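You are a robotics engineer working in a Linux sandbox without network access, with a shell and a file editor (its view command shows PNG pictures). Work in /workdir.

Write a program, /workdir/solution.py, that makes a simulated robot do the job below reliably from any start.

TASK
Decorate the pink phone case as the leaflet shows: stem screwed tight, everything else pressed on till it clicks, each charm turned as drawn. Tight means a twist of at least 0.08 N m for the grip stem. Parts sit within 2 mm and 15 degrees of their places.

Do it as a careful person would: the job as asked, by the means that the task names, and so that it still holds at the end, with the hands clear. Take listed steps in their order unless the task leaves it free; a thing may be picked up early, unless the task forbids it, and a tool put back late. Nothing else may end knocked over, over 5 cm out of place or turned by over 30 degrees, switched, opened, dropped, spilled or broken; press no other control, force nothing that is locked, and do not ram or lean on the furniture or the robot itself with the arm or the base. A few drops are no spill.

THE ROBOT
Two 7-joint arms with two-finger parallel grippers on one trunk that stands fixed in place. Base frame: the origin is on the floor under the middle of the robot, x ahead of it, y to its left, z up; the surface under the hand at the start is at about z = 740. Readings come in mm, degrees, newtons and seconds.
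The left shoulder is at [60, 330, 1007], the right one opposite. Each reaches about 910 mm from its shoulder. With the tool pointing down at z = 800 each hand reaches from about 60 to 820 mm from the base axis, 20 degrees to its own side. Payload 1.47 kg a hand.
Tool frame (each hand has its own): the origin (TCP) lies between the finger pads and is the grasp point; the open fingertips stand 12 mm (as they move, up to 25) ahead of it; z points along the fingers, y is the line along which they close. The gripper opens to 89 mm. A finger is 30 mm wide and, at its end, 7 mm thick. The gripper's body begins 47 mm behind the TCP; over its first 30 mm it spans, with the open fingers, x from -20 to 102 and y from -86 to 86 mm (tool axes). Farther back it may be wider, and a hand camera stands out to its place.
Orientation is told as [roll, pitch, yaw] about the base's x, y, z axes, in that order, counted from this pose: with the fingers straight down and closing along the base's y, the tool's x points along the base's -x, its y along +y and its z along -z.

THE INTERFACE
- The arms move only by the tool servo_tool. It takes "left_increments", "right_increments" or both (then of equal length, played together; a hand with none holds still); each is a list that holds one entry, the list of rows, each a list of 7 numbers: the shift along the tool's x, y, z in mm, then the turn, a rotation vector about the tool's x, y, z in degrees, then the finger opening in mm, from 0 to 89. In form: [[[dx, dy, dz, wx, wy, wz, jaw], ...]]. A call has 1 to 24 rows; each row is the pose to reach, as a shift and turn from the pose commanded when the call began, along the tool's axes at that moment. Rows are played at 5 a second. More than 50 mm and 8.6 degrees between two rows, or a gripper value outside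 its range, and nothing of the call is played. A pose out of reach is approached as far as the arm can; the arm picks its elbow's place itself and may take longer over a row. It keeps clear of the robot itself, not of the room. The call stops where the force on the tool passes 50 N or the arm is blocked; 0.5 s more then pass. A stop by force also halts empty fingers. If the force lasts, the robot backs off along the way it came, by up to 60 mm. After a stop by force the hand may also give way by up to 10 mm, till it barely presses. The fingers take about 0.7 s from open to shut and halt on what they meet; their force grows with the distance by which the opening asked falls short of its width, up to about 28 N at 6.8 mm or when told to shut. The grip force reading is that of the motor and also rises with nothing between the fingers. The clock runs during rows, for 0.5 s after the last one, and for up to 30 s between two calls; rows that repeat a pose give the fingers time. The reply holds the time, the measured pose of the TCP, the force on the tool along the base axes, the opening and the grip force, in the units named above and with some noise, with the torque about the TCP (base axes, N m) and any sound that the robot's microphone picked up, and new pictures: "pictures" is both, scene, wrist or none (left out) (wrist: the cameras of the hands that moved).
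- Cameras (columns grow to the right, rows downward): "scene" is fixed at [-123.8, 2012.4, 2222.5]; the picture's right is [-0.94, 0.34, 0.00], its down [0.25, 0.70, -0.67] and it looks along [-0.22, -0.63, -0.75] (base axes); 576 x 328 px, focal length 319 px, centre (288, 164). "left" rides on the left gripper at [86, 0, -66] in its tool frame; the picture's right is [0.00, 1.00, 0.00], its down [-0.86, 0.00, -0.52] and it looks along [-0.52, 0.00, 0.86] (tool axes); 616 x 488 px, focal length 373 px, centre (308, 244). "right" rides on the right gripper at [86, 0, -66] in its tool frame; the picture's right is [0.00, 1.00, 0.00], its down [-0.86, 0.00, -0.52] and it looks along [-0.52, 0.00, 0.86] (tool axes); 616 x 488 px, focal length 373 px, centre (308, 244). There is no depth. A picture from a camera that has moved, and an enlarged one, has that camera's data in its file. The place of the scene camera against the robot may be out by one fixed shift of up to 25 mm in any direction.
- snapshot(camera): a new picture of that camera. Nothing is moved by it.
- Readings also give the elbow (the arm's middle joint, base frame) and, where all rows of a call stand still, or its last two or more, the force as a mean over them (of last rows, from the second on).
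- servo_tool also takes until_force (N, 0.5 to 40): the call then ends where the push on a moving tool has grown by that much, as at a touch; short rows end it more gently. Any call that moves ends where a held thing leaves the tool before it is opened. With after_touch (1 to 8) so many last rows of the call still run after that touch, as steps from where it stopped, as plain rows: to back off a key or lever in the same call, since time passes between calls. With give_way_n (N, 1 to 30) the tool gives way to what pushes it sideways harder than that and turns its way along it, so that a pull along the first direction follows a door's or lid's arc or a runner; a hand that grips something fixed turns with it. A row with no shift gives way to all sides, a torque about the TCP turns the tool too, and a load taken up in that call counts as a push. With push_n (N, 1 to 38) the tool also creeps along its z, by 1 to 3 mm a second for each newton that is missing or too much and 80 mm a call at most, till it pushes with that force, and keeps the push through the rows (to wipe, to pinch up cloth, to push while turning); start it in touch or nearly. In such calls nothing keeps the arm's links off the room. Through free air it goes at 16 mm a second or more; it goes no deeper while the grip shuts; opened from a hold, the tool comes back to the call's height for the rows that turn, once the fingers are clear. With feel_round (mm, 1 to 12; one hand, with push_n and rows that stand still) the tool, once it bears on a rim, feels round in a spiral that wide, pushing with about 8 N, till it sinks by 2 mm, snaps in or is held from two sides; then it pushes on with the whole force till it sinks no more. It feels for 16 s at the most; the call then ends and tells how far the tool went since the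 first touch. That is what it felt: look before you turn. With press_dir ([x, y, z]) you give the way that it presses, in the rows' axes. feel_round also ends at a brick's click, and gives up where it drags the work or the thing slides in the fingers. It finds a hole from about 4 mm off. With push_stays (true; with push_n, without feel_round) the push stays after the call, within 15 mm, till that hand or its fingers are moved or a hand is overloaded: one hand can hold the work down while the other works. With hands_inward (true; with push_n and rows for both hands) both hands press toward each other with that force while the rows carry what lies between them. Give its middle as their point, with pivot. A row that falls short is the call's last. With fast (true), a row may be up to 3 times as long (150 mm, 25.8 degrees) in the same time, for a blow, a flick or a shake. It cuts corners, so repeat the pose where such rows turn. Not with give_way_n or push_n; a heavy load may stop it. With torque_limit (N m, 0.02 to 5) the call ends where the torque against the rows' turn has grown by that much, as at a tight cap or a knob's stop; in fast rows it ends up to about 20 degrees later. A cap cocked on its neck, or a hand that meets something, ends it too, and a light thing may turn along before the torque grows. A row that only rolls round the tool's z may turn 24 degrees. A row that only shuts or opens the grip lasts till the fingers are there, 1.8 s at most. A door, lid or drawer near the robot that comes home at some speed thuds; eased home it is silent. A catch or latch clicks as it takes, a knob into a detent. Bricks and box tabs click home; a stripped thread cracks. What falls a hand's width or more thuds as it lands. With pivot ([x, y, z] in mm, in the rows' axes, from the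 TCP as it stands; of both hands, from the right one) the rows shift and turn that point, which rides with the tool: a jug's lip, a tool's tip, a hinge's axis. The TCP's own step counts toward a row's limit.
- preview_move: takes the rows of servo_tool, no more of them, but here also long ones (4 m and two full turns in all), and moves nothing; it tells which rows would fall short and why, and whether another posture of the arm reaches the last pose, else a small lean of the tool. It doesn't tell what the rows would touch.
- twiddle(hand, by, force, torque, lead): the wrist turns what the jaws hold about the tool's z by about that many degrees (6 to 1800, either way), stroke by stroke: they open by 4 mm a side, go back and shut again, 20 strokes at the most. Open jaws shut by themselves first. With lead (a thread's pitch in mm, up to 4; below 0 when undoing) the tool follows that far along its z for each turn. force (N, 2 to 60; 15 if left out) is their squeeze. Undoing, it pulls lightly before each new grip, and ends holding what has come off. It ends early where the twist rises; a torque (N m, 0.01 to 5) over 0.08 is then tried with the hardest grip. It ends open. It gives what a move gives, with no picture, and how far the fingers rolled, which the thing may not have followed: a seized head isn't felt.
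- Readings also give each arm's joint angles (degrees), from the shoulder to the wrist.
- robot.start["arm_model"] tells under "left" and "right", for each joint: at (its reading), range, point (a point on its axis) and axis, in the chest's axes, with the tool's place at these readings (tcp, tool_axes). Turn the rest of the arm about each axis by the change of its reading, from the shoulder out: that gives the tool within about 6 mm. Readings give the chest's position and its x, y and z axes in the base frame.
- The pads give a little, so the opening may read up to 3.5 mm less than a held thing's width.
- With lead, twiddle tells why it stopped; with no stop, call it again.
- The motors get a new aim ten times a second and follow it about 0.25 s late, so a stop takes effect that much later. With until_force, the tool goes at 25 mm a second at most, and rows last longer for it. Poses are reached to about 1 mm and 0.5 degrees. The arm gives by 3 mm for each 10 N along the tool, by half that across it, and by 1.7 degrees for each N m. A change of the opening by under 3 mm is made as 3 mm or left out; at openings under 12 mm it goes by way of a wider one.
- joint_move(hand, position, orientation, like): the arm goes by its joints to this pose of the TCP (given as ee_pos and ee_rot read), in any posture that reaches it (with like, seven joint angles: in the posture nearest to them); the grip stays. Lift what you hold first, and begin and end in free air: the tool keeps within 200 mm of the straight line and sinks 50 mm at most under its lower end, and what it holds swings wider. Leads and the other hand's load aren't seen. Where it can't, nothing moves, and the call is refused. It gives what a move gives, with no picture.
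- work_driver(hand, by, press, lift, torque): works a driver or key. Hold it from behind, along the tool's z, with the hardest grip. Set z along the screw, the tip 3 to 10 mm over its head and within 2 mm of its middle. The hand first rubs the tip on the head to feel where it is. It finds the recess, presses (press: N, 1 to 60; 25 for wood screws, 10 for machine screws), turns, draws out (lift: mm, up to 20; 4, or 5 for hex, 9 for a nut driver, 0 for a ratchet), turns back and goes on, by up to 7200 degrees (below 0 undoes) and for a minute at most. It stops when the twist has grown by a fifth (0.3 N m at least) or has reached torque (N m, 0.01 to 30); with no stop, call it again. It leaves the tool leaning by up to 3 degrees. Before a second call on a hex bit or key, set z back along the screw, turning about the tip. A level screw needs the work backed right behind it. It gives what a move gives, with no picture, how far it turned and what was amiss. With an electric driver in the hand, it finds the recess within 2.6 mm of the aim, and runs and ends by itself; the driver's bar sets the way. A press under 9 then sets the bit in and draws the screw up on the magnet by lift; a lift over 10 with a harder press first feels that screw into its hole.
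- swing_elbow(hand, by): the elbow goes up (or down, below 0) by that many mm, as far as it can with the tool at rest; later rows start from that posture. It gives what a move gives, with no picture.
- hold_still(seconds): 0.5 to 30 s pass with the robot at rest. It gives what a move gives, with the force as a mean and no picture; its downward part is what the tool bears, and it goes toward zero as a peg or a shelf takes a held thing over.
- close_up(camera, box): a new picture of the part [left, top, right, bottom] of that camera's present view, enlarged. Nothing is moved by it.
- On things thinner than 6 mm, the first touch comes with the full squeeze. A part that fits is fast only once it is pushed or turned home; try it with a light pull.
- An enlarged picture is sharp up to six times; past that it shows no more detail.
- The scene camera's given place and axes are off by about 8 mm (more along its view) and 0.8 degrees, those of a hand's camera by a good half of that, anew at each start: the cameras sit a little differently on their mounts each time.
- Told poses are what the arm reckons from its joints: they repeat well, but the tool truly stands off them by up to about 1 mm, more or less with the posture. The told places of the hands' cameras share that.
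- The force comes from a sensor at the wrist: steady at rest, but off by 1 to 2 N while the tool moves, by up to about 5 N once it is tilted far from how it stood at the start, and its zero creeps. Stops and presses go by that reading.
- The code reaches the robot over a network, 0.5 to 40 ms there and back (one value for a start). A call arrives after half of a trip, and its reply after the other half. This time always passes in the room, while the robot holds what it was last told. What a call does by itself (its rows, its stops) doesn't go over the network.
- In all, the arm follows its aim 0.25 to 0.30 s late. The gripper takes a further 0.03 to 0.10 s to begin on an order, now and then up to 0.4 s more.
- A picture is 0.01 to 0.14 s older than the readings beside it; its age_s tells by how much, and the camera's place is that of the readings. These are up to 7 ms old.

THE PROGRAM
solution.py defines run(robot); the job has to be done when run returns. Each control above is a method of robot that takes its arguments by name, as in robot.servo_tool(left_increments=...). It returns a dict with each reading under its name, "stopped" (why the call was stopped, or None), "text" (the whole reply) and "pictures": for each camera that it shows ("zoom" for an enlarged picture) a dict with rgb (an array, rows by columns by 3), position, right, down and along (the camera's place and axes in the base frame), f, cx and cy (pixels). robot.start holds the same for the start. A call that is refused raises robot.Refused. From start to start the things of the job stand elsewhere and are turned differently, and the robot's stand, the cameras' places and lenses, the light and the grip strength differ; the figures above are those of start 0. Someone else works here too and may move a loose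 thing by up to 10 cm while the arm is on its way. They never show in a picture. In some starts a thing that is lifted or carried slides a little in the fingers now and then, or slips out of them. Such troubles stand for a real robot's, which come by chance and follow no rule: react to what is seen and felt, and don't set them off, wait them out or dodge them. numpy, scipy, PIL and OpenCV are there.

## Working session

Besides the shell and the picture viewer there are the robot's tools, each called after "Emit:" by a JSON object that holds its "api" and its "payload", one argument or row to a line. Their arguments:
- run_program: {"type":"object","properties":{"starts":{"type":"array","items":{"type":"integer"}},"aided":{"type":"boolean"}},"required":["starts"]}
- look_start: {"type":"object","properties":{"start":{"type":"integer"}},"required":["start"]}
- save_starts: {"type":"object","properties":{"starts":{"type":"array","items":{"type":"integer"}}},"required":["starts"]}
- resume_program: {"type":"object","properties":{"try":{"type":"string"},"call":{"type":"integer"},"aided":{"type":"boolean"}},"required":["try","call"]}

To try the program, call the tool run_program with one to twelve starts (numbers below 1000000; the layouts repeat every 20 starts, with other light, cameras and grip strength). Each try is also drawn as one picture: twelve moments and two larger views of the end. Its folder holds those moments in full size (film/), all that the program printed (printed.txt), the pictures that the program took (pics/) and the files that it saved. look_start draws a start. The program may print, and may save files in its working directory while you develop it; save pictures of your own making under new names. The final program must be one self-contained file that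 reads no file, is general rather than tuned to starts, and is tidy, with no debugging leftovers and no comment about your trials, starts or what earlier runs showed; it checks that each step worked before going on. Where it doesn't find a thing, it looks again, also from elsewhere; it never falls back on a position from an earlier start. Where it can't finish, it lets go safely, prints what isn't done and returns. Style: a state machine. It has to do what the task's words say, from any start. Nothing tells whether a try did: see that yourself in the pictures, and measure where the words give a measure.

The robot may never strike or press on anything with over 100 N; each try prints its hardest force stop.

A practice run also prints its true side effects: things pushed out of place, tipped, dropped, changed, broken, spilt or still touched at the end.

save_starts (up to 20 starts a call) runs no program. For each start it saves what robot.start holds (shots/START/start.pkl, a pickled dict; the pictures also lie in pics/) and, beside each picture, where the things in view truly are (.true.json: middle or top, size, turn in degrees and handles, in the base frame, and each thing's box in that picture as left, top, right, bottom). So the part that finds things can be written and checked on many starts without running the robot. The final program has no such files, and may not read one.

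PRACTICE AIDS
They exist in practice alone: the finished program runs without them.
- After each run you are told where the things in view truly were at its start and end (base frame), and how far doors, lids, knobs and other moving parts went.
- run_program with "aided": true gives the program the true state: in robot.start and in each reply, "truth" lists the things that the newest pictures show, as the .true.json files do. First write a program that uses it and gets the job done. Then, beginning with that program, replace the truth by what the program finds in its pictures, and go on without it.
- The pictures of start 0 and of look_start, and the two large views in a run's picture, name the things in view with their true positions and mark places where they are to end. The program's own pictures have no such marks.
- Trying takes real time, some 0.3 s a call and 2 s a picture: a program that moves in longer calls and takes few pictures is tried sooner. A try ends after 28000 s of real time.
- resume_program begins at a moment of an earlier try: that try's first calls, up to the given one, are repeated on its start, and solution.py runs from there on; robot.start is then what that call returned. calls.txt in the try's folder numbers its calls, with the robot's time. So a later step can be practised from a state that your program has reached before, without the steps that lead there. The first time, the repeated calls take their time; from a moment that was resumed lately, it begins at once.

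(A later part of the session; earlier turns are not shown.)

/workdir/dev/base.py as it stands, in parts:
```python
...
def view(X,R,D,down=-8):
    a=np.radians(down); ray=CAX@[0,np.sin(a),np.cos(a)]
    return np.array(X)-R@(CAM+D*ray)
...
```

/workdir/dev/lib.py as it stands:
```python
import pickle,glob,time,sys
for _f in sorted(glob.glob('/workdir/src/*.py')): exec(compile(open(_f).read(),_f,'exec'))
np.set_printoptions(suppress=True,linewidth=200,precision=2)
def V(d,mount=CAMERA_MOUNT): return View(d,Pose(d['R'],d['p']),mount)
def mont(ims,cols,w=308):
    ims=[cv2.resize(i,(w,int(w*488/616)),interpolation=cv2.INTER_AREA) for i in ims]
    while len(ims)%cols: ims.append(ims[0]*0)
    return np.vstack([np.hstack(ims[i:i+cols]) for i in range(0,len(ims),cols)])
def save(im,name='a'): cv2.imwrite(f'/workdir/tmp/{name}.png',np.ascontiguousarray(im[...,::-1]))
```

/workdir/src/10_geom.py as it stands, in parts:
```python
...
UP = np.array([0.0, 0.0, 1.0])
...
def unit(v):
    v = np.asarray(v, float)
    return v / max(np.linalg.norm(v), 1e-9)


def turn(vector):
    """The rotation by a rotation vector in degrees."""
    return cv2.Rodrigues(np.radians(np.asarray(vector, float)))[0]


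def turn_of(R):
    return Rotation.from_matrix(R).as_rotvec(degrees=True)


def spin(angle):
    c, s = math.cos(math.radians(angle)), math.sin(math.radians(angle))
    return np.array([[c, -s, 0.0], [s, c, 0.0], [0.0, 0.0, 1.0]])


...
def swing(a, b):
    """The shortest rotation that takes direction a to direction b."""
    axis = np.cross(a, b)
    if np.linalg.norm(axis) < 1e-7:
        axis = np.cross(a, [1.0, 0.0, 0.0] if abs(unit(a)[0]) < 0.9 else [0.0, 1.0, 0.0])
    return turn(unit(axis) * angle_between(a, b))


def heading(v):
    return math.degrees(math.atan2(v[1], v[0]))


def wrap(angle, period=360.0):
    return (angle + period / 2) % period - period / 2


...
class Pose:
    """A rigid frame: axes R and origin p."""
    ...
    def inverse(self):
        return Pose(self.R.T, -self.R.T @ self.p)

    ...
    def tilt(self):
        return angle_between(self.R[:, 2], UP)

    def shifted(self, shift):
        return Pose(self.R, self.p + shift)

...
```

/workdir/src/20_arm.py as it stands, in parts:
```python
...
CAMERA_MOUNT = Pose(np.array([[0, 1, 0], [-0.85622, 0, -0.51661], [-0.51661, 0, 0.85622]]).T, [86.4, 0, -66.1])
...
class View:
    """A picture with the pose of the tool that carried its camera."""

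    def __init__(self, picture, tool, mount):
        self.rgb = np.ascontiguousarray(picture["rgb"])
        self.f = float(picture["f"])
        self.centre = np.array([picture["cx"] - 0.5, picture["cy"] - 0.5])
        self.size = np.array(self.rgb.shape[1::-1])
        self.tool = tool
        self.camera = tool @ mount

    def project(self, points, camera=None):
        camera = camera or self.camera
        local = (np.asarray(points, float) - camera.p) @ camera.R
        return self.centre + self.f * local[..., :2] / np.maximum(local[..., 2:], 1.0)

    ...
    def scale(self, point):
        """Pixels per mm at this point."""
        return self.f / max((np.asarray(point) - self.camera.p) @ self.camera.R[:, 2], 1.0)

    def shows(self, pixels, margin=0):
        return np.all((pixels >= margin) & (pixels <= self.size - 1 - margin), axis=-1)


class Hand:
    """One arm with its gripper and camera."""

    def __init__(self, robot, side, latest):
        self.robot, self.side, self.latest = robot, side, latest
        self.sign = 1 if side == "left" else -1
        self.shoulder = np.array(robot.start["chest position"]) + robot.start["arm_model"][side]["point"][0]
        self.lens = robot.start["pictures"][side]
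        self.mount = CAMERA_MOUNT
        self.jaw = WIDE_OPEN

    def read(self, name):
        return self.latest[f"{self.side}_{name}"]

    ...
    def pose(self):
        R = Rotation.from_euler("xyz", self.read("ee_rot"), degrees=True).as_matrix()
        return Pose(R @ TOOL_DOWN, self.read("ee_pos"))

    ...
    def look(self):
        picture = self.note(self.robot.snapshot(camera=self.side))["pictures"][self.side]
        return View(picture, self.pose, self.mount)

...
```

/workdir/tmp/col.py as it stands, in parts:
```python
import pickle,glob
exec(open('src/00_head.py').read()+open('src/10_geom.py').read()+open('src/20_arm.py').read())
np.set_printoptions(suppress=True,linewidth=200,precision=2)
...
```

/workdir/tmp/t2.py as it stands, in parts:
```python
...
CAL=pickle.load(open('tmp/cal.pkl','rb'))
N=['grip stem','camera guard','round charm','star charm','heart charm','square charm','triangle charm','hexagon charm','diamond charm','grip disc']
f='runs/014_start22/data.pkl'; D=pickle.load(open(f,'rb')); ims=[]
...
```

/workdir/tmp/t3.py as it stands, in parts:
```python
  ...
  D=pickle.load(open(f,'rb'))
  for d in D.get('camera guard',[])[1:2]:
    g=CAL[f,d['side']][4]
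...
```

View /workdir/tmp/a.png

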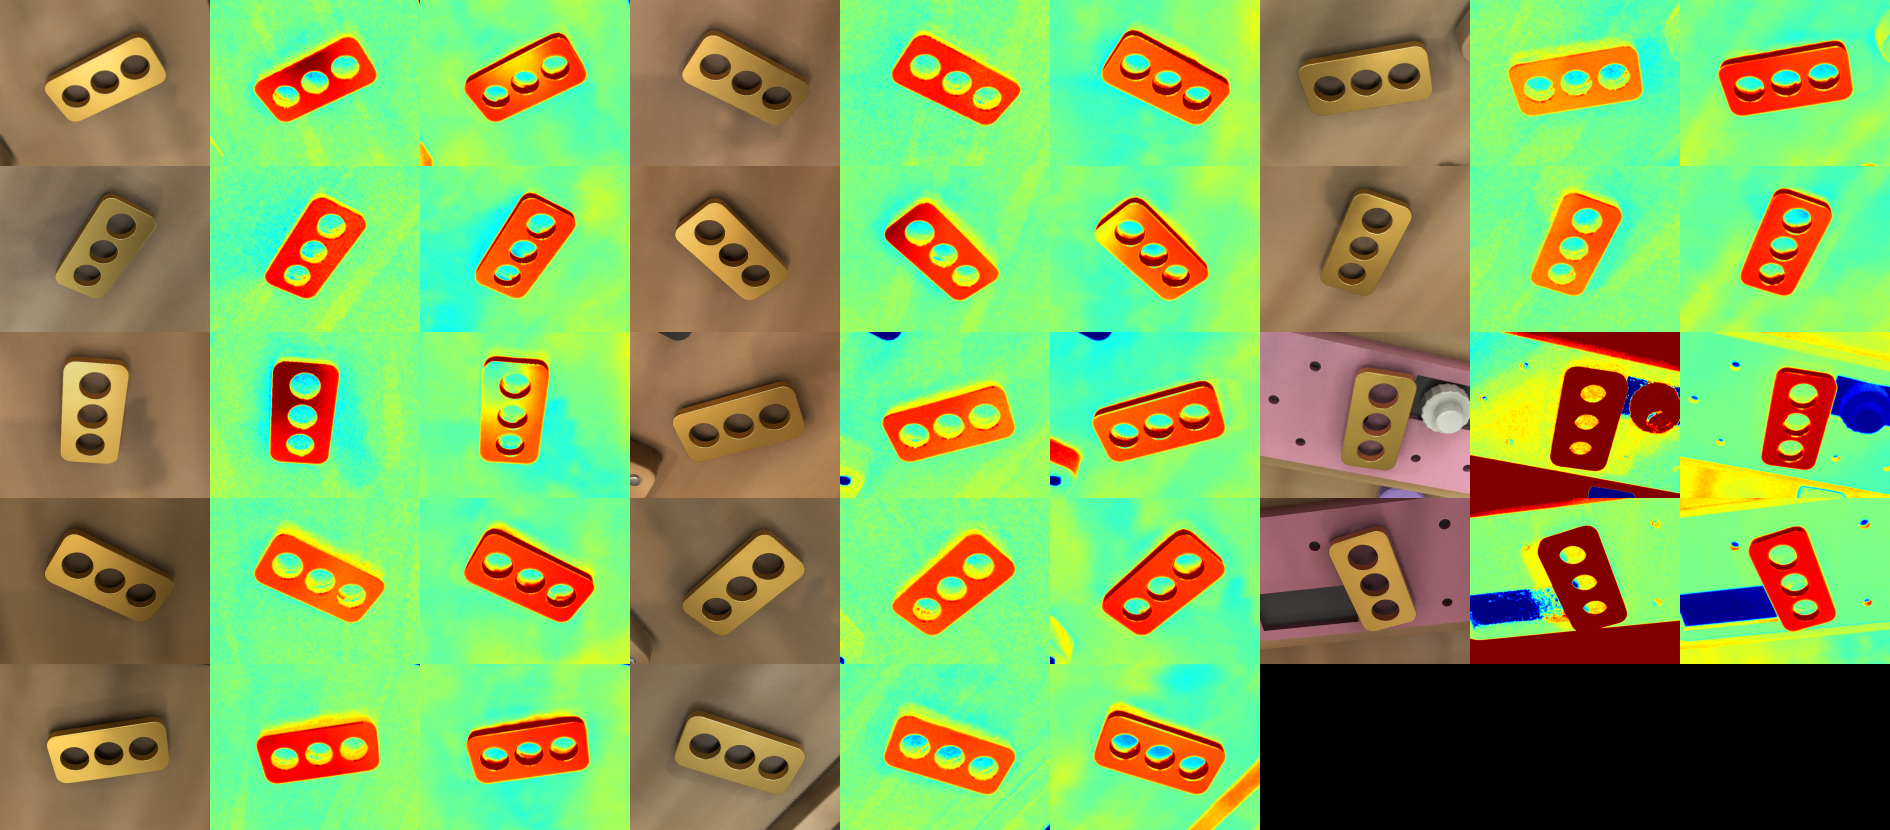

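```bash
cd /workdir && python - <<'E'
s=open('src/20_arm.py').read()
s=s.replace('''    def __init__(self, picture, tool, mount):
        self.rgb = np.ascontiguousarray(picture["rgb"])
''','''    def __init__(self, picture, tool, mount, gains=(1.0, 1.0, 1.0)):
        self.rgb = np.ascontiguousarray(picture["rgb"])
        self.gains = np.array(gains, np.float32)
''')
s=s.replace('''    def shows(self, pixels, margin=0):
        return np.all((pixels >= margin) & (pixels <= self.size - 1 - margin), axis=-1)
''','''    def shows(self, pixels, margin=0):
        return np.all((pixels >= margin) & (pixels <= self.size - 1 - margin), axis=-1)

    def colours(self, blur):
        """The picture, white-balanced and smoothed, from 0 to about 1."""
        return cv2.GaussianBlur(self.rgb * self.gains / 255, (0, 0), blur)

    def sample(self, image, points):
        """The image's values at a grid of points in the room."""
        pixels = self.project(points).astype(np.float32)
        return cv2.remap(image, pixels[..., 0], pixels[..., 1], cv2.INTER_LINEAR, borderMode=cv2.BORDER_REPLICATE)
''')
s=s.replace("self.mount = CAMERA_MOUNT\n","self.mount, self.gains = CAMERA_MOUNT, np.ones(3)\n")
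s=s.replace("return View(picture, self.pose, self.mount)","return View(picture, self.pose, self.mount, self.gains)")
open('src/20_arm.py','w').write(s)
s=open('src/10_geom.py').read()
s=s.replace('''    v = np.asarray(v, float)
    return v / max(np.linalg.norm(v), 1e-9)
''','''    v = np.asarray(v, float)
    return v / np.maximum(np.linalg.norm(v, axis=-1, keepdims=True), 1e-9)
''')
open('src/10_geom.py','w').write(s)
E
cat > src/40_parts.py <<'E'


# ---------------------------------------------------------------- the parts

def arc(radius, start, end, corners, centre=(0.0, 0.0)):
    angles = np.radians(np.linspace(start, end, corners))
    return centre + np.reshape(radius, (-1, 1)) * np.c_[np.cos(angles), np.sin(angles)]


def polygon(radius, corners=36, start=90.0, centre=(0.0, 0.0)):
    return arc(radius, start, start + 360 - 360 / corners, corners, centre)


def rounded_box(width, length, radius):
    centres = np.array([(1, 1), (-1, 1), (-1, -1), (1, -1)]) * [width / 2 - radius, length / 2 - radius]
    return np.vstack([arc(radius, 90 * k, 90 * k + 90, 6, centre) for k, centre in enumerate(centres)])


def heart_outline():
    lobe = arc(4.7, -39, 150, 12, (4.3, 3.8))
    return np.vstack([[(0, -8.5)], lobe, [(0, 5.7)], lobe[::-1] * [-1, 1]])


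class Shape:
    """A body of upright prisms (outline, bottom, top), less its hollows."""

    CELL = 0.25

    def __init__(self, prisms, hollows=()):
        self.corners = np.array([(*point, z) for outline, *levels in prisms for point in outline for z in levels])
        self.low, high = self.corners.min(0) - 1, self.corners.max(0) + 1
        self.middle, self.radius = (self.low + high) / 2, np.linalg.norm(high - self.low - 2) / 2
        self.cells = np.zeros(np.ceil((high - self.low) / self.CELL).astype(int), bool)
        edges = []
        for solid, bodies in ((True, prisms), (False, hollows)):
            for outline, bottom, top in bodies:
                corners = np.round(((outline - self.low[:2]) / self.CELL - 0.5) * 16).astype(np.int32)
                section = cv2.fillPoly(np.zeros(self.cells.shape[:2], np.uint8), [corners[:, ::-1].copy()], 1, shift=4)
                first, last = (round((z - self.low[2]) / self.CELL) for z in (bottom, top))
                self.cells[section > 0, first:last] = solid
                edges += self.trace(outline if solid else outline[::-1], bottom, top)
        self.points, self.tangents, self.first, self.second, self.lengths = map(np.array, zip(*edges))
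        self.sharp = (self.first * self.second).sum(1) < 0.85
        self.bulk = self.low + (np.argwhere(self.cells[1::3, 1::3, 1::3]) * 3 + 1.5) * self.CELL

    @staticmethod
    def trace(outline, bottom, top):
        """Points along a prism's edges, each with its direction, its two faces' normals and its length."""
        def dots(a, b):
            count = max(1, round(np.linalg.norm(b - a) / 1.2))
            return [(a + (k + 0.5) / count * (b - a), unit(b - a), np.linalg.norm(b - a) / count) for k in range(count)]

        ring = np.c_[outline, np.zeros(len(outline))]
        normals = unit(np.cross(np.roll(ring, -1, 0) - ring, UP))
        edges = []
        for a, b, normal, before in zip(ring, np.roll(ring, -1, 0), normals, np.roll(normals, 1, 0)):
            for start, end, other in ((a + top * UP, b + top * UP, UP), (a + bottom * UP, b + bottom * UP, -UP),
                                      (a + bottom * UP, a + top * UP, before)):
                edges += [(point, tangent, normal, other, length) for point, tangent, length in dots(start, end)]
        return edges

    def contains(self, points):
        index = np.clip(((points - self.low) / self.CELL).astype(int), 0, np.array(self.cells.shape) - 1)
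        return self.cells[index[..., 0], index[..., 1], index[..., 2]]

    def visible(self, eye):
        """The edge points seen from the eye: places, directions across them, lengths, and which are outer edges."""
        rays = unit(eye - self.points)
        first, second = (self.first * rays).sum(1) > 0, (self.second * rays).sum(1) > 0
        keep = np.flatnonzero((first != second) | (first & self.sharp))
        rays, rim, bulge = rays[keep], (first != second)[keep], unit(self.first + self.second)[keep]
        across = unit(np.cross(self.tangents[keep], rays))
        across *= np.where((across * bulge).sum(1, keepdims=True) < 0, -1, 1)
        start = self.points[keep] + 0.45 * np.where(rim[:, None], across, bulge)
        march = rays[:, None] * np.arange(0, 22, 0.8)[:, None]
        seen = ~self.contains(start[:, None] + march).any(1)
        outer = rim & ~self.contains(start[:, None] - march).any(1)
        return self.points[keep][seen], across[seen], self.lengths[keep][seen], outer[seen]


class Part:
    """A thing to fit. Its origin is under the middle of its head; y points to the top of the leaflet's drawing."""

    def __init__(self, name, shape, seat, symmetry, grips, colour):
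        self.name, self.shape, self.symmetry, self.grips, self.colour = name, shape, symmetry, grips, colour
        self.seat = np.array(seat, float)
        self.peg = -shape.corners[:, 2].min()
        self.height = shape.corners[:, 2].max()


def charm(name, outline, symmetry, grips, colour):
    shape = Shape([(outline, 0, 8), (polygon(2.5, 16), -4, 0)])
    return Part(name, shape, (*HOLES[name], 0), symmetry, grips, colour)


def leaflet_parts():
    """The parts in the leaflet's order. Symmetry 0 is round; grips are the headings along which the fingers
    may close; a colour is its hue, how far that may stray, and its least saturation."""
    stem = Shape([(polygon(12.7), 0, 8), (polygon(7.0, 28), 8, 18), (polygon(4.0, 16), -4, 0)])
    rails = [(rounded_box(2.4, 44, 0.5) + (x, 0), -4, 0) for x in (-11.5, 11.5)]
    guard = Shape([(rounded_box(31, 61, 6), 0, 5), *rails], [(polygon(7.6, 28, centre=(0, y)), 0, 5) for y in (-18, 0, 18)])
    disc = Shape([(polygon(17.0, 48), 0, 8), (polygon(15.5, 48), 8, 9.5)], [(polygon(7.25, 28), 0, 4.5)])
    return [Part("stem", stem, (*HOLES["stem"], 0), 0, (0,), None),
            Part("guard", guard, WINDOW, 2, (0,), (40, 16, 0.45)),
            charm("round", polygon(8.45), 0, (0,), (21, 11, 0.68)),
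            charm("star", polygon(np.tile([10.4, 5.2], 5), 10), 5, (90,), (45, 11, 0.72)),
            charm("heart", heart_outline(), 1, (90,), (0, 12, 0.54)),
            charm("square", polygon(10.5, 4, 45), 4, (0,), (128, 35, 0.22)),
            charm("triangle", polygon(10.9, 3), 3, (90,), (272, 24, 0.42)),
            charm("hexagon", polygon(9.2, 6, 0), 6, (90,), (185, 22, 0.32)),
            charm("diamond", polygon([10.5, 7.5, 10.5, 7.5], 4), 2, (35.5, -35.5), (224, 17, 0.45)),
            Part("disc", disc, (*HOLES["stem"], 13.5), 0, (0,), (268, 26, 0.24))]
E
cat > src/50_fit.py <<'E'


# ---------------------------------------------------------------- finding a part's pose in pictures

def ramp(x, width):
    return np.clip(x / width, -1, 1)


def evidence(part, colours):
    """For each pixel: 1 where it has the part's colour, -1 where it surely has not, 0 in doubt."""
    hue, saturation, value = np.moveaxis(cv2.cvtColor(colours + 0.008, cv2.COLOR_RGB2HSV), -1, 0)
    if part.colour is None:
        pale = ramp(0.24 - saturation, 0.05)
        bright = max(np.percentile(np.where(pale > 0, value, 0), 99), 0.4)
        return np.minimum(pale, ramp(value / bright - 0.4, 0.08)).astype(np.float32)
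    middle, spread, least = part.colour
    tint = ramp(spread - np.abs(wrap(hue - middle)), 3.0)
    rich = ramp(saturation - least, 0.05)
    if part.name == "guard":
        rich = np.minimum(rich, ramp((hue - 27) / 10 + (saturation - 0.43) / 0.2 - 1.1, 0.3))
    wooden = (np.abs(hue - 26) < 7) & (saturation > 0.3)
    glare = ((saturation < 0.22) | ((tint > 0) & ~wooden)) & (value > 0.5)
    return np.maximum(np.minimum(tint, rich), np.where(glare | (value < 0.04), 0, -1)).astype(np.float32)


class Sight:
    """A view, prepared for one part that is expected near a point; hidden marks what covers it."""

    def __init__(self, view, part, near, hidden=None):
        self.view, self.scale = view, view.scale(near)
        self.colours = view.colours(max(0.7, 0.1 * self.scale))
        self.evidence = evidence(part, view.colours(max(0.7, 0.16 * self.scale)))
        self.clear = np.ones_like(self.evidence) if hidden is None else (~hidden).astype(np.float32)
        self.blob = self.pick_blob(view.project(near), part.shape.radius * self.scale)

    def pick_blob(self, expected, radius):
        """The pixels of the patch of the part's colour that is largest and nearest."""
        mask = cv2.morphologyEx((self.evidence > 0).astype(np.uint8), cv2.MORPH_OPEN, np.ones((int(0.5 * self.scale) + 1,) * 2))
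        joined = cv2.morphologyEx(mask, cv2.MORPH_CLOSE, np.ones((int(1.2 * self.scale) + 1,) * 2))
        count, labels, stats, centres = cv2.connectedComponentsWithStats(joined)
        if count < 2:
            return np.zeros((0, 2), int)
        worth = np.sqrt(stats[1:, cv2.CC_STAT_AREA]) / (1 + (np.linalg.norm(centres[1:] - expected, axis=1) / radius) ** 2)
        return np.argwhere((labels == 1 + worth.argmax()) & (mask > 0))[:, ::-1]

    def centre(self):
        return self.blob.mean(0)

    def tangent_planes(self):
        """Outward normals of planes through the camera that touch the blob."""
        ways = polygon(1.0, 20)
        hull = cv2.convexHull(self.blob.astype(np.int32))[:, 0]
        tips = hull[(hull @ ways.T).argmax(0)]
        normals = unit(np.cross(self.view.rays(tips + ways[:, ::-1] * [-1, 1]), self.view.rays(tips)))
        return normals[self.view.shows(tips, 3)]

    def match(self, shape, pose, reach):
        """For each visible edge point: its place, the way across, how far off the picture's edge is, and its weight."""
        points, across, lengths, outer = shape.visible(pose.inverse(self.view.camera.p))
        points, across = pose(points), across @ pose.R.T
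        keep = self.view.shows(self.view.project(points), 3) & (self.view.sample(self.clear, points[None])[0] > 0.5)
        points, across, lengths, outer = points[keep], across[keep], lengths[keep], outer[keep]
        if not keep.any():
            return points, across, lengths, lengths, lengths, outer
        step = max(0.1, 0.8 / self.scale)
        offsets = step * np.arange(-int(reach / step) - 4, int(reach / step) + 5)
        grid = points[:, None] + offsets[:, None] * across[:, None]
        colours, belief = self.view.sample(self.colours, grid), self.view.sample(self.evidence, grid)
        change = np.linalg.norm(colours[:, 4:-2] - colours[:, 2:-4], axis=2)
        contrast = (change / (np.linalg.norm(colours[:, 3:-3], axis=2) + 0.12))[:, 1:-1]
        before, peak, after = change[:, :-2], change[:, 1:-1], change[:, 2:]
        support = contrast ** 2 / (contrast ** 2 + 0.022 ** 2) * ((peak >= before) & (peak >= after))
        border = 0.5 + 0.25 * (belief[:, :-8] - belief[:, 8:])
        support *= np.where(outer[:, None], np.minimum(1, 0.1 + 1.2 * border), 0.75 + 0.25 * np.minimum(belief[:, :-8], belief[:, 8:]))
        best = (support + 0.15 * np.tanh(contrast / 0.15) * (support > 0) - 0.25 * (offsets[4:-4] / reach) ** 2).argmax(1)
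        before, peak, after, support = (a[np.arange(len(best)), best] for a in (before, peak, after, support))
        finer = np.clip(0.5 * (after - before) / np.maximum(2 * peak - before - after, 1e-6), -0.5, 0.5)
        return points, across, offsets[4:-4][best] + step * finer, support, lengths, outer

    def mismatch(self, shape, pose):
        """Areas in mm2: of the blob that the shape leaves out plus the background that it covers, and of the shape."""
        cell = 1.0 * self.scale
        size = (self.view.size / cell).astype(int)
        inside, blob = np.zeros((2, size[1], size[0]), bool)
        for image, pixels in ((inside, self.view.project(pose(shape.bulk))), (blob, self.blob)):
            columns, rows = ((pixels[self.view.shows(pixels)] + 0.5) * size / self.view.size).astype(int).T
            image[rows, columns] = True
        belief = cv2.resize(np.where(self.clear > 0, self.evidence, 0), tuple(size), interpolation=cv2.INTER_AREA)
        return (blob & ~inside & (belief > 0.5)).sum() + (inside & (belief < -0.9)).sum() * 0.5, inside.sum()


class Fit:
    """A pose of a part, drawn onto the edges of the sights and scored.
    A prior is a pose, the axes in which it is held, and its spreads: three turns and three shifts."""

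    def __init__(self, part, sights, pose, prior=None, reaches=(2.0, 1.5, 1.0, 0.7, 0.5, 0.4, 0.4)):
        self.pose, self.slack = pose, np.zeros((len(sights), 3))
        for reach in reaches:
            self.refine(part.shape, sights, reach, prior)
        self.score = found = length = wrong = area = 0.0
        for sight, slack in zip(sights, self.slack):
            _, _, offsets, support, lengths, outer = sight.match(part.shape, self.pose.shifted(slack), 0.4)
            support = support / (1 + (offsets / 0.4) ** 4)
            amiss, covered = sight.mismatch(part.shape, self.pose.shifted(slack))
            self.score += lengths @ (support - 0.4) - 0.5 * amiss - 10 * slack @ slack
            found, length, wrong, area = found + lengths @ (support * outer), length + lengths @ outer, wrong + amiss, area + covered
        self.outline, self.amiss = found / max(length, 1), wrong / max(area, 1)
        self.good = self.outline > 0.62 and self.amiss < 0.12

    def refine(self, shape, sights, reach, prior):
        size = 6 + self.slack.size
        normal = np.diag([30.0] * 3 + [0.3] * 3 + [1 / 0.3 ** 2 if len(sights) > 1 else 1e6] * self.slack.size)
        right = -normal @ np.r_[np.zeros(6), self.slack.ravel()]
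        for k, sight in enumerate(sights):
            points, across, offsets, support, lengths, outer = sight.match(shape, self.pose.shifted(self.slack[k]), reach)
            weights = support * lengths * np.where(outer, 1, 0.5) / (1 + (2 * offsets / reach) ** 2) / 0.3 ** 2
            rows = np.zeros((len(points), size))
            rows[:, :3], rows[:, 3:6], rows[:, 6 + 3 * k:9 + 3 * k] = np.cross(points - self.pose.p, across), across, across
            normal += rows.T * weights @ rows
            right += rows.T @ (weights * offsets)
        if prior:
            expected, axes, spreads = prior
            for at, miss, spread in ((slice(0, 3), np.radians(turn_of(expected.R @ self.pose.R.T)), np.radians(spreads[:3])),
                                     (slice(3, 6), expected.p - self.pose.p, np.array(spreads[3:]))):
                stiffness = axes / spread ** 2 @ axes.T
                normal[at, at] += stiffness
                right[at] += stiffness @ miss
        step = np.linalg.solve(normal, right)
        self.pose = Pose(turn(np.degrees(step[:3])) @ self.pose.R, self.pose.p + step[3:6])
        self.slack += step[6:].reshape(-1, 3)


def postures(part):
    """Turns of a part that cover all the ways in which it can lie, and the tilt of each."""
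    axes = [(tilt, swing(UP, spin(way) @ turn([tilt, 0, 0]) @ UP)) for tilt in (0, 12, 25, 40, 57, 74, 90, 107, 125, 143, 162, 180)
            for way in np.arange(0, 360, 360 / max(1, round(30 * math.sin(math.radians(tilt)))))]
    spins = np.array([spin(angle) for angle in np.arange(0, 360 / part.symmetry, 6)] if part.symmetry else [np.eye(3)])
    return np.vstack([R @ spins for _, R in axes]), np.repeat([tilt for tilt, _ in axes], len(spins))


def guesses(part, sights):
    """Poses whose hulls suit the blobs: the best few for each class of tilt."""
    planes = [sight.tangent_planes() for sight in sights]
    normals = np.vstack(planes)
    levels = np.concatenate([plane @ sight.view.camera.p for plane, sight in zip(planes, sights)])
    turns, tilts = postures(part)
    room = levels - np.array([(normal @ turns @ part.shape.corners.T).max(1) for normal in normals]).T
    weights = np.ones_like(room)
    for _ in range(3):
        normal = np.einsum("ak,ki,kj->aij", weights, normals, normals, optimize=True) + 1e-9 * np.eye(3)
        places = np.linalg.solve(normal, (weights * room @ normals)[..., None])[..., 0]
        misses = room - places @ normals.T
        weights = 1 / (1 + (misses / 0.7) ** 2)
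    costs = np.log1p((misses / 0.7) ** 2).mean(1)
    poses = []
    for low, high in ((0, 0), (1, 60), (61, 110), (111, 179), (180, 180)):
        left = np.where((tilts >= low) & (tilts <= high), costs, np.inf)
        for _ in range(2):
            k = left.argmin()
            if left[k] < costs.min() + 0.45:
                poses.append(Pose(turns[k], places[k]))
            left[np.einsum("aij,ij->a", turns, turns[k]) > 1 + 2 * math.cos(math.radians(28))] = np.inf
    return poses


def locate(part, sights):
    """The best fit of a part to two or more sights, or None."""
    sights = [sight for sight in sights if len(sight.blob) > 30 * sight.scale ** 2]
    if len(sights) < 2:
        return None
    return max((Fit(part, sights, pose) for pose in guesses(part, sights)), key=lambda fit: fit.score)
E
cat >> dev/lib.py <<'E'
PARTS={p.name:p for p in leaflet_parts()}
TN={'stem':'grip stem','guard':'camera guard','disc':'grip disc'}
tn=lambda n: TN.get(n,n+' charm')
def overlay(view,part,pose,txt='',im=None):
    im=np.clip(view.rgb*1.3,0,255).astype(np.uint8) if im is None else im
    if pose is not None:
        pts,ac,ln,outer=part.shape.visible(pose.inverse(view.camera.p))
        for u,o in zip(view.project(pose(pts)),outer): cv2.circle(im,tuple(int(x*16) for x in u),36,(0,255,0) if o else (255,0,255),-1,16,4)
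    cv2.putText(im,txt,(5,30),0,0.9,(255,255,255),2); return im
E
cat > tmp/t4.py <<'E'
exec(open('dev/lib.py').read())
CAL=pickle.load(open('tmp/cal.pkl','rb'))
ims=[];RES=[]
for f in sorted(glob.glob('runs/%s*/data.pkl'%sys.argv[1])):
  D=pickle.load(open(f,'rb'))
  for n,part in PARTS.items():
    ds=D.get(tn(n),[])
    if len(ds)<2 or tn(n) not in ds[0]['truth']: continue
    t=ds[0]['truth'][tn(n)]; c=CAL[f,ds[0]['side']]; t0=time.time()
    S=[Sight(View(d,Pose(d['R'],d['p']),Pose(c[0],c[1]),c[4]),part,np.array(t['centre'])) for d in ds]
    F=locate(part,S)
    if F is None: print(f[5:17],n,'NONE'); ims+=[overlay(s.view,part,None,n) for s in S]; continue
    e=F.pose(part.shape.middle)-t['centre']; dy=wrap(heading(F.pose.R[:,0])-t['yaw'],360/part.symmetry) if part.symmetry else 0
    bad=not F.good or abs(F.pose.tilt-t['tilt'])>4 or np.abs(e).max()>2.5 or (abs(dy)>3 and t['tilt']<10)
    RES.append([*e,dy if t['tilt']<10 else 0,F.pose.tilt-t['tilt'],F.outline,F.amiss,time.time()-t0])
    if bad or len(sys.argv)>2:
        print(f[5:17],n,e,'yaw %.1f tilt %.1f/%d score %.0f out %.2f amiss %.2f'%(dy,F.pose.tilt,t['tilt'],F.score,F.outline,F.amiss),F.slack[0])
        ims+=[overlay(s.view,part,F.pose.shifted(k),n+f[14:17]) for s,k in zip(S,F.slack)]
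RES=np.array(RES); print(len(RES),'median',np.median(RES,0),'\nmad',np.median(abs(RES-np.median(RES,0)),0)*1.48)
if ims: save(mont(ims[:36],6,310))
E
python tmp/t4.py 014
```

```text
014_start18/ star [-0.22 -0.02 -0.96] yaw -1.7 tilt 22.3/0 score 1 out 0.51 amiss 0.05 [-0.1  -0.17 -0.12]
014_start18/ triangle [-2.31  2.83 -1.2 ] yaw -0.2 tilt 1.5/0 score 109 out 0.96 amiss 0.00 [ 0.05  0.14 -0.02]
014_start19/ triangle [-2.14  2.99 -0.91] yaw -0.4 tilt 1.5/0 score 110 out 0.96 amiss 0.01 [0.27 0.03 0.01]
014_start19/ disc [ 1.28  0.55 -0.52] yaw 0.0 tilt 7.8/0 score -9 out 0.63 amiss 0.06 [ 0.21 -0.35  0.02]
014_start22/ triangle [-1.94  2.96 -0.28] yaw -0.4 tilt 1.3/0 score 111 out 0.96 amiss 0.01 [ 0.22 -0.04  0.06]
014_start24/ triangle [ 0.66 -0.18  3.87] yaw 59.4 tilt 178.6/0 score 115 out 0.97 amiss 0.00 [ 0.14  0.05 -0.02]
014_start29/ triangle [-2.35 -3.56 -0.85] yaw -0.2 tilt 1.4/0 score 118 out 0.98 amiss 0.00 [ 0.22  0.08 -0.04]
014_start36/ triangle [-2.57  3.48 -1.24] yaw -0.3 tilt 1.6/0 score 111 out 0.96 amiss 0.00 [ 0.3   0.06 -0.  ]
014_start36/ disc [ 0.69 -1.09  0.95] yaw 0.0 tilt 16.4/0 score -10 out 0.56 amiss 0.04 [0.42 0.24 0.  ]
014_start8/d star [ 1.59  0.02 -1.68] yaw -8.8 tilt 28.8/0 score -11 out 0.48 amiss 0.08 [-0.18 -0.16 -0.14]
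014_start8/d disc [ 2.29  1.78 -0.5 ] yaw 0.0 tilt 11.1/0 score 10 out 0.66 amiss 0.04 [ 0.06 -0.5  -0.02]
80 median [ 0.1   0.18 -0.59  0.    0.93  0.93  0.01  0.18] 
mad [0.57 0.54 0.76 0.25 0.76 0.06 0.01 0.04]
```

View /workdir/tmp/a.png

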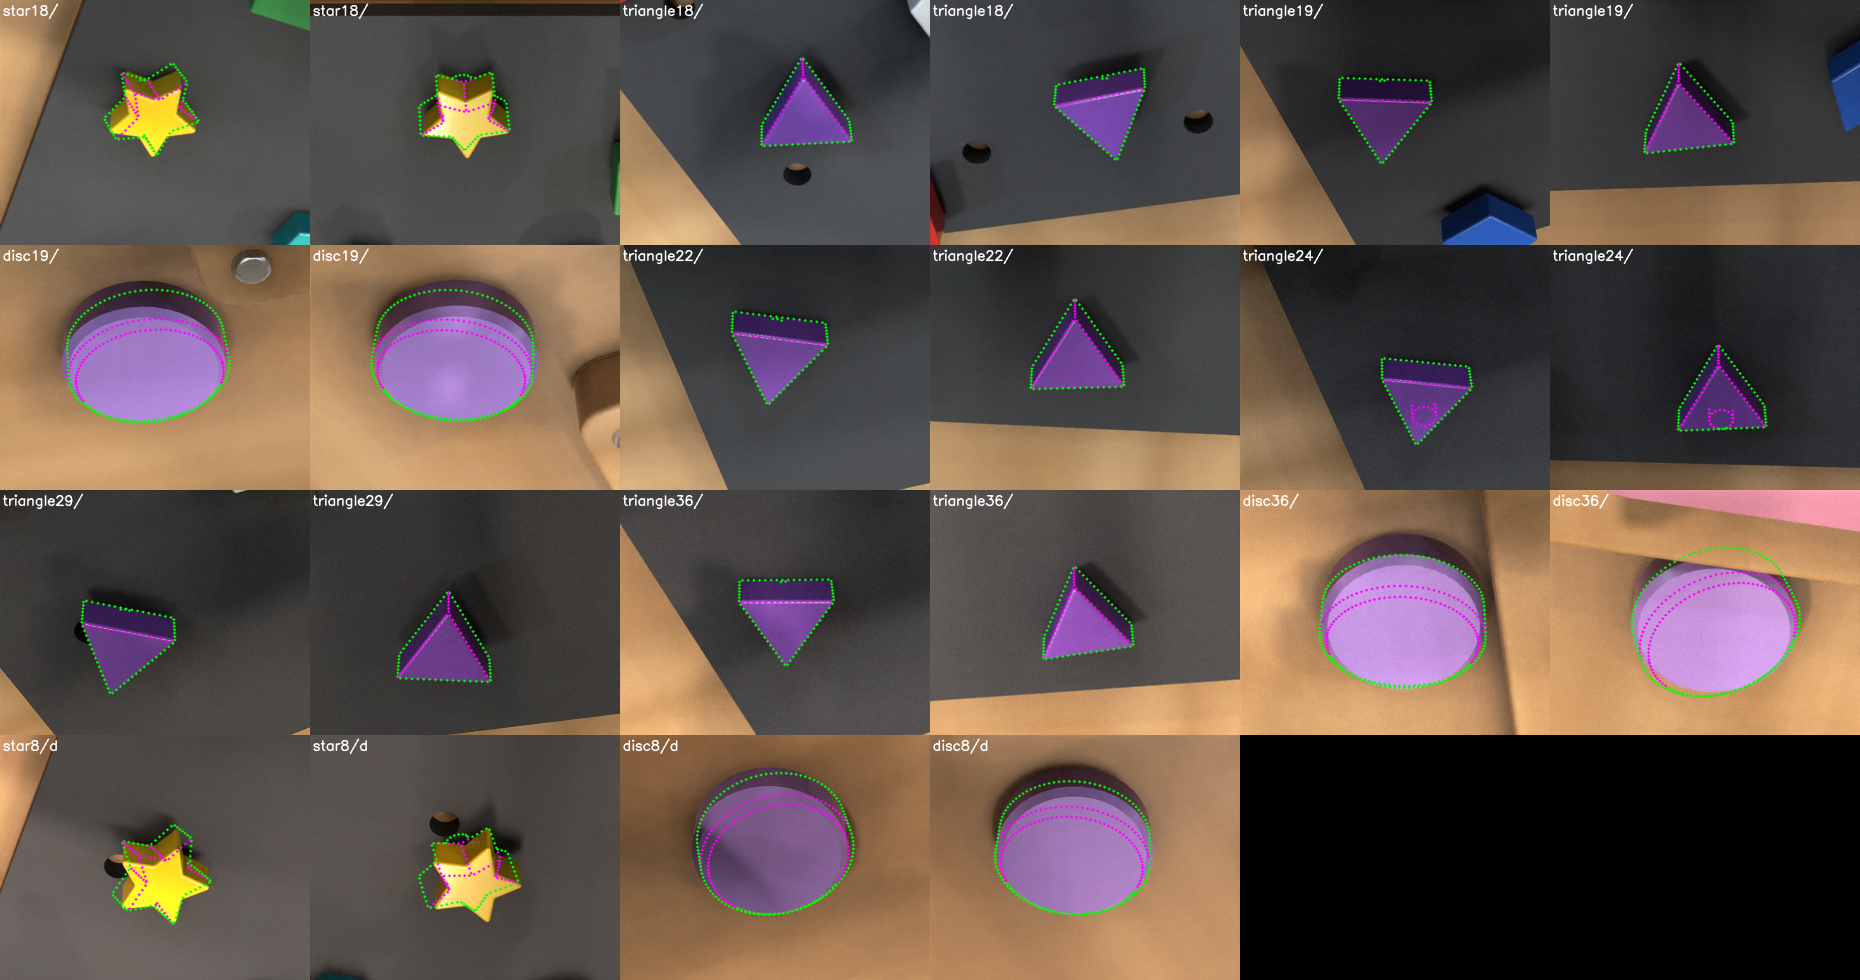

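```bash
cd /workdir && python - <<'E'
s=open('src/50_fit.py').read()
a=s.index('    middle, spread, least = part.colour'); b=s.index('    def match(')
s=s[:a]+'''    middle, spread, least = part.colour
    stray = np.abs(wrap(hue - middle))
    golden = (hue - 27) / 10 + (saturation - 0.43) / 0.2
    rich = ramp(saturation - least, 0.05)
    if part.name == "guard":
        rich = np.minimum(rich, ramp(golden - 1.1, 0.3))
    wood = (np.abs(hue - 25) < 11) & (saturation > 0.3) & (golden < 0.9)
    pink = (np.abs(hue - 340) < 10) & (np.abs(saturation - 0.39) < 0.11)
    grey = (saturation < 0.16) & (value < 0.55)
    foreign = (stray > spread + (50 if middle > 100 else 12)) & ((saturation > 0.25) | (value < 0.55))
    doubt = ~(wood | pink | grey | foreign)
    return np.maximum(np.minimum(ramp(spread - stray, 3.0), rich), doubt - 1).astype(np.float32)


class Sight:
    """A view, prepared for one part that is expected near a point; hidden marks what covers it."""

    def __init__(self, view, part, near, hidden=None):
        self.view, self.scale = view, view.scale(near)
        self.step = max(0.1, 0.8 / self.scale)
        self.colours = view.colours(max(0.7, 0.1 * self.scale))
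        self.grain = np.median(np.linalg.norm(np.diff(self.colours[::4], axis=1), axis=2)) * 2 * self.step * self.scale
        self.evidence = evidence(part, view.colours(max(0.7, 0.16 * self.scale)))
        self.clear = np.ones_like(self.evidence) if hidden is None else (~hidden).astype(np.float32)
        radius = part.shape.radius * self.scale
        self.blob = self.pick_blob(self.evidence > 0, view.project(near), radius)
        self.loose_blob = self.pick_blob(self.evidence > -0.3, self.blob.mean(0), radius / 2) if len(self.blob) else self.blob

    def pick_blob(self, mask, expected, radius):
        """The pixels of the patch in the mask that is largest and nearest."""
        mask = cv2.morphologyEx(mask.astype(np.uint8), cv2.MORPH_OPEN, np.ones((int(0.35 * self.scale) * 2 + 1,) * 2))
        joined = cv2.morphologyEx(mask, cv2.MORPH_CLOSE, np.ones((int(0.6 * self.scale) * 2 + 1,) * 2))
        count, labels, stats, centres = cv2.connectedComponentsWithStats(joined)
        if count < 2:
            return np.zeros((0, 2), int)
        worth = np.sqrt(stats[1:, cv2.CC_STAT_AREA]) / (1 + (np.linalg.norm(centres[1:] - expected, axis=1) / radius) ** 2)
        return np.argwhere((labels == 1 + worth.argmax()) & (mask > 0))[:, ::-1]

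    def tangent_planes(self, loose):
        """Outward normals of planes through the camera that touch the blob."""
        ways = polygon(1.0, 20)
        hull = cv2.convexHull((self.loose_blob if loose else self.blob).astype(np.int32))[:, 0]
        tips = hull[(hull @ ways.T).argmax(0)]
        normals = unit(np.cross(self.view.rays(tips + ways[:, ::-1] * [-1, 1]), self.view.rays(tips)))
        return normals[self.view.shows(tips, 3)]

'''+s[b:]
a=s.index('        step = max(0.1, 0.8 / self.scale)\n        offsets'); b=s.index('        border = 0.5')
s=s[:a]+'''        step = self.step
        offsets = step * np.arange(-int(reach / step) - 4, int(reach / step) + 5)
        grid = points[:, None] + offsets[:, None] * across[:, None]
        along = 0.25 * unit(np.cross(across, points - self.view.camera.p))[:, None]
        colours = (self.view.sample(self.colours, grid + along) + self.view.sample(self.colours, grid - along)) / 2
        belief = self.view.sample(self.evidence, grid)
        change = np.linalg.norm(colours[:, 4:-2] - colours[:, 2:-4], axis=2)
        before, peak, after = change[:, :-2], change[:, 1:-1], change[:, 2:]
        contrast = peak / np.hypot(0.02 * np.linalg.norm(colours[:, 4:-4], axis=2), 2.2 * self.grain + 0.002)
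        support = contrast ** 2 / (contrast ** 2 + 1) * ((peak >= before) & (peak >= after))
'''+s[b:]
s=s.replace("0.15 * np.tanh(contrast / 0.15)","0.2 * np.tanh(contrast / 8)")
s=s.replace('''def guesses(part, sights):''','''def guesses(part, sights, loose):''').replace("sight.tangent_planes() for","sight.tangent_planes(loose) for")
s=s.replace('''    normals = np.vstack(planes)
''','''    normals = np.vstack(planes)
    if min(map(len, planes)) < 8:
        return []
''')
s=s.replace('''    return max((Fit(part, sights, pose) for pose in guesses(part, sights)), key=lambda fit: fit.score)
''','''    fits = [Fit(part, sights, pose) for loose in (False, True) for pose in guesses(part, sights, loose)]
    return max(fits, key=lambda fit: fit.score + 4 * (fit.pose.tilt < 45), default=None)
''')
open('src/50_fit.py','w').write(s)
s=open('tmp/t4.py').read()
s=s.replace("e=F.pose(part.shape.middle)-t['centre'];","e=min((F.pose(spin(k*360/(part.symmetry or 1))@part.shape.middle)-t['centre'] for k in range(part.symmetry or 1)),key=np.linalg.norm);")
open('tmp/t4.py','w').write(s)
E
python tmp/t4.py '01[45]'
```

```text
014_start8/d round [ 0.08  0.9  -0.77] yaw 0.0 tilt 1.6/0 score 53 out 0.93 amiss 0.12 [ 0.39 -0.18  0.02]
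015_start26/ triangle [ 0.54 -0.39 -4.47] yaw -59.9 tilt 1.5/180 score 93 out 0.91 amiss 0.01 [ 0.26  0.18 -0.03]
015_start30/ star [ 0.03 -0.58 -4.35] yaw -35.9 tilt 0.6/180 score 117 out 0.86 amiss 0.02 [ 0.25 -0.16  0.03]
015_start33/ star NONE
015_start33/ heart [-1.57  0.82  0.49] yaw 2.6 tilt 176.1/180 score 18 out 0.67 amiss 0.14 [ 0.06 -0.04  0.01]
015_start34/ round [-0.88 -0.1  -1.31] yaw 0.0 tilt 2.1/0 score 45 out 0.90 amiss 0.14 [ 0.3  -0.27 -0.01]
015_start34/ star NONE
015_start34/ diamond [-0.25 -0.93 -4.53] yaw 0.6 tilt 0.7/180 score 64 out 0.83 amiss 0.03 [ 0.12  0.17 -0.03]
015_start37/ round [ 0.58  0.48 -1.47] yaw 0.0 tilt 1.9/0 score 46 out 0.90 amiss 0.13 [ 0.31 -0.35 -0.04]
015_start37/ star NONE
015_start37/ heart [ 1.76 -2.32  2.7 ] yaw -179.3 tilt 135.7/44 score 58 out 0.74 amiss 0.06 [0.25 0.26 0.  ]
015_start37/ hexagon [ 1.14  0.81 -4.12] yaw -0.2 tilt 0.7/180 score 115 out 0.97 amiss 0.00 [ 0.25 -0.13  0.02]
134 median [ 0.09  0.05 -0.7   0.    0.64  0.9   0.01  0.4 ] 
mad [0.61 0.6  0.78 0.01 0.72 0.07 0.01 0.1 ]
```

View /workdir/tmp/a.png

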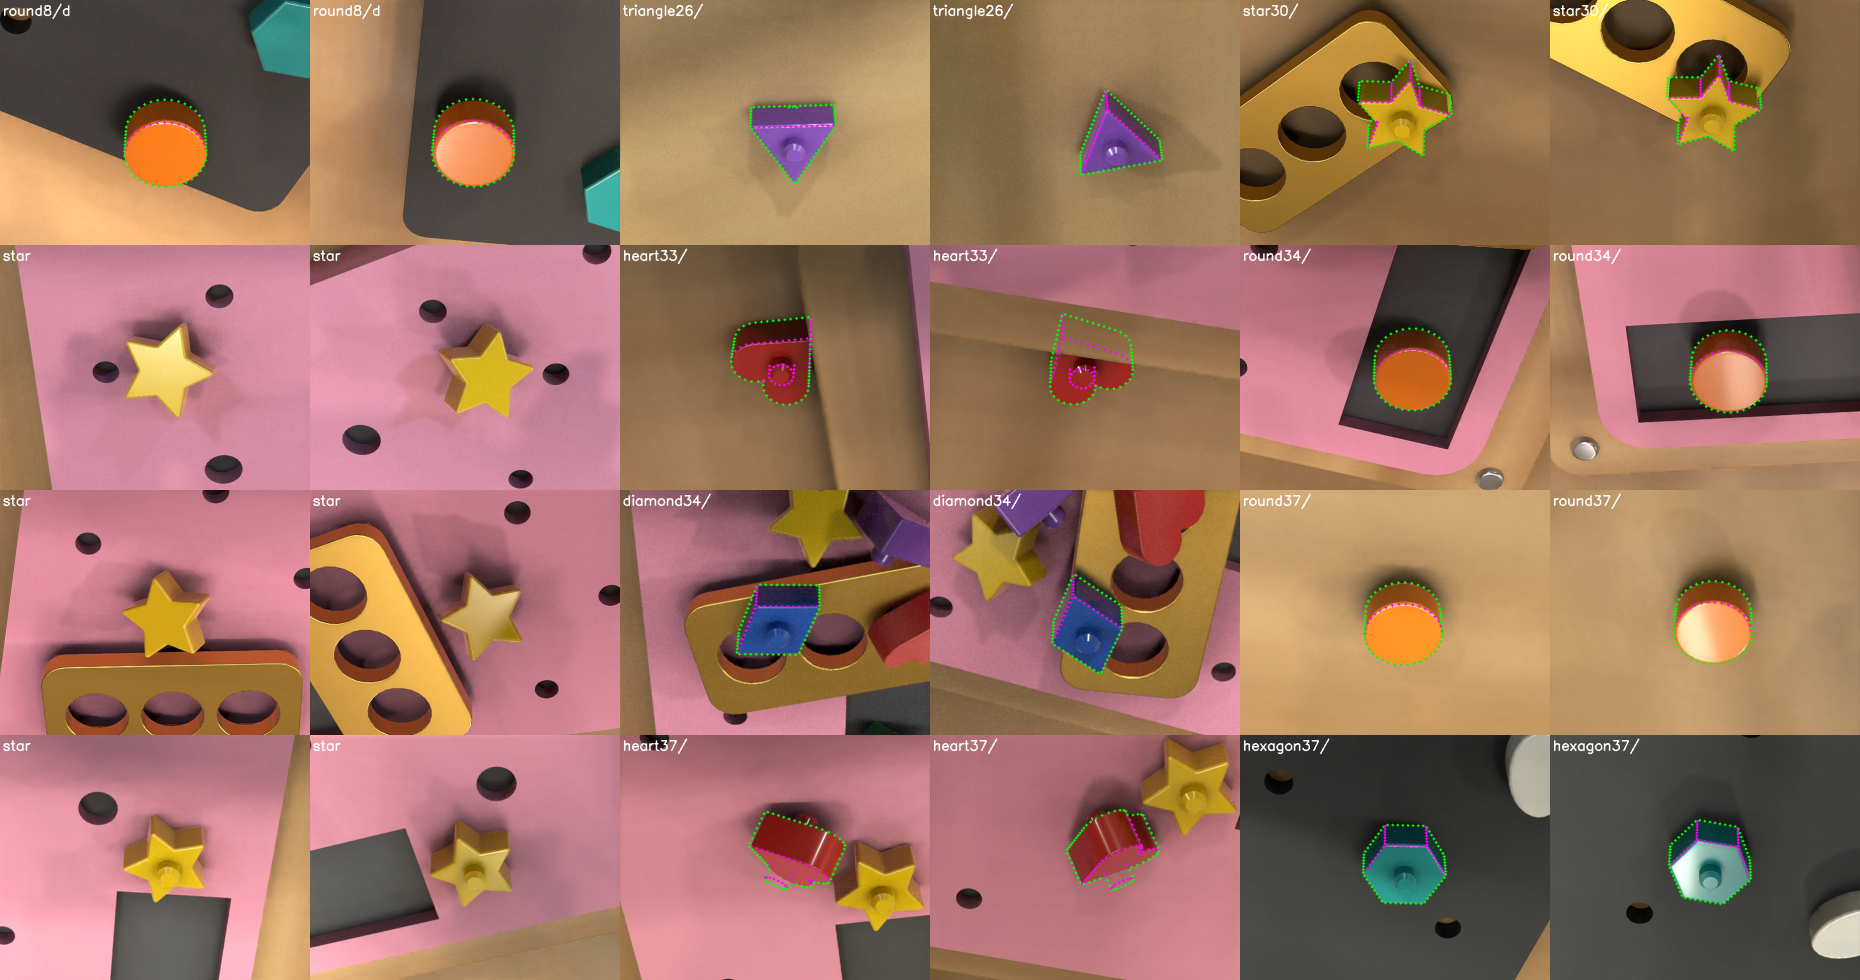

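```bash
cd /workdir && cat > tmp/t5.py <<'E'
exec(open('dev/lib.py').read())
ims=[]
for f in sorted(glob.glob('runs/015*/data.pkl')):
  D=pickle.load(open(f,'rb'))
  for n,part in PARTS.items():
    for d in D.get(tn(n),[])[:2]:
      t=d['truth'].get(tn(n))
      if t and t['tilt']>60: print(f[9:16],n,t['tilt'],end='; '); ims.append(np.clip(d['rgb'][94:394,118:498]*1.4,0,255).astype(np.uint8) if n not in('disc','guard','stem') else np.clip(d['rgb']*1.4,0,255).astype(np.uint8))
save(mont(ims[:35],7,270))
E
python tmp/t5.py
```

```text
start26 triangle 180; start26 triangle 180; start26 diamond 88; start26 diamond 88; start30 round 79; start30 round 79; start30 star 180; start30 star 180; start30 square 90; start30 square 90; start30 triangle 90; start30 triangle 90; start30 diamond 90; start30 diamond 90; start30 disc 180; start30 disc 180; start33 stem 124; start33 stem 124; start33 heart 180; start33 heart 180; start33 triangle 180; start33 triangle 180; start34 stem 125; start34 stem 125; start34 triangle 96; start34 triangle 96; start34 diamond 180; start34 diamond 180; start37 stem 90; start37 stem 90; start37 star 180; start37 star 180; start37 hexagon 180; start37 hexagon 180; start37 diamond 90; start37 diamond 90; start37 disc 180; start37 disc 180; start7/ stem 125; start7/ stem 125; start7/ round 90; start7/ round 90; start7/ heart 180; start7/ heart 180; 
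```

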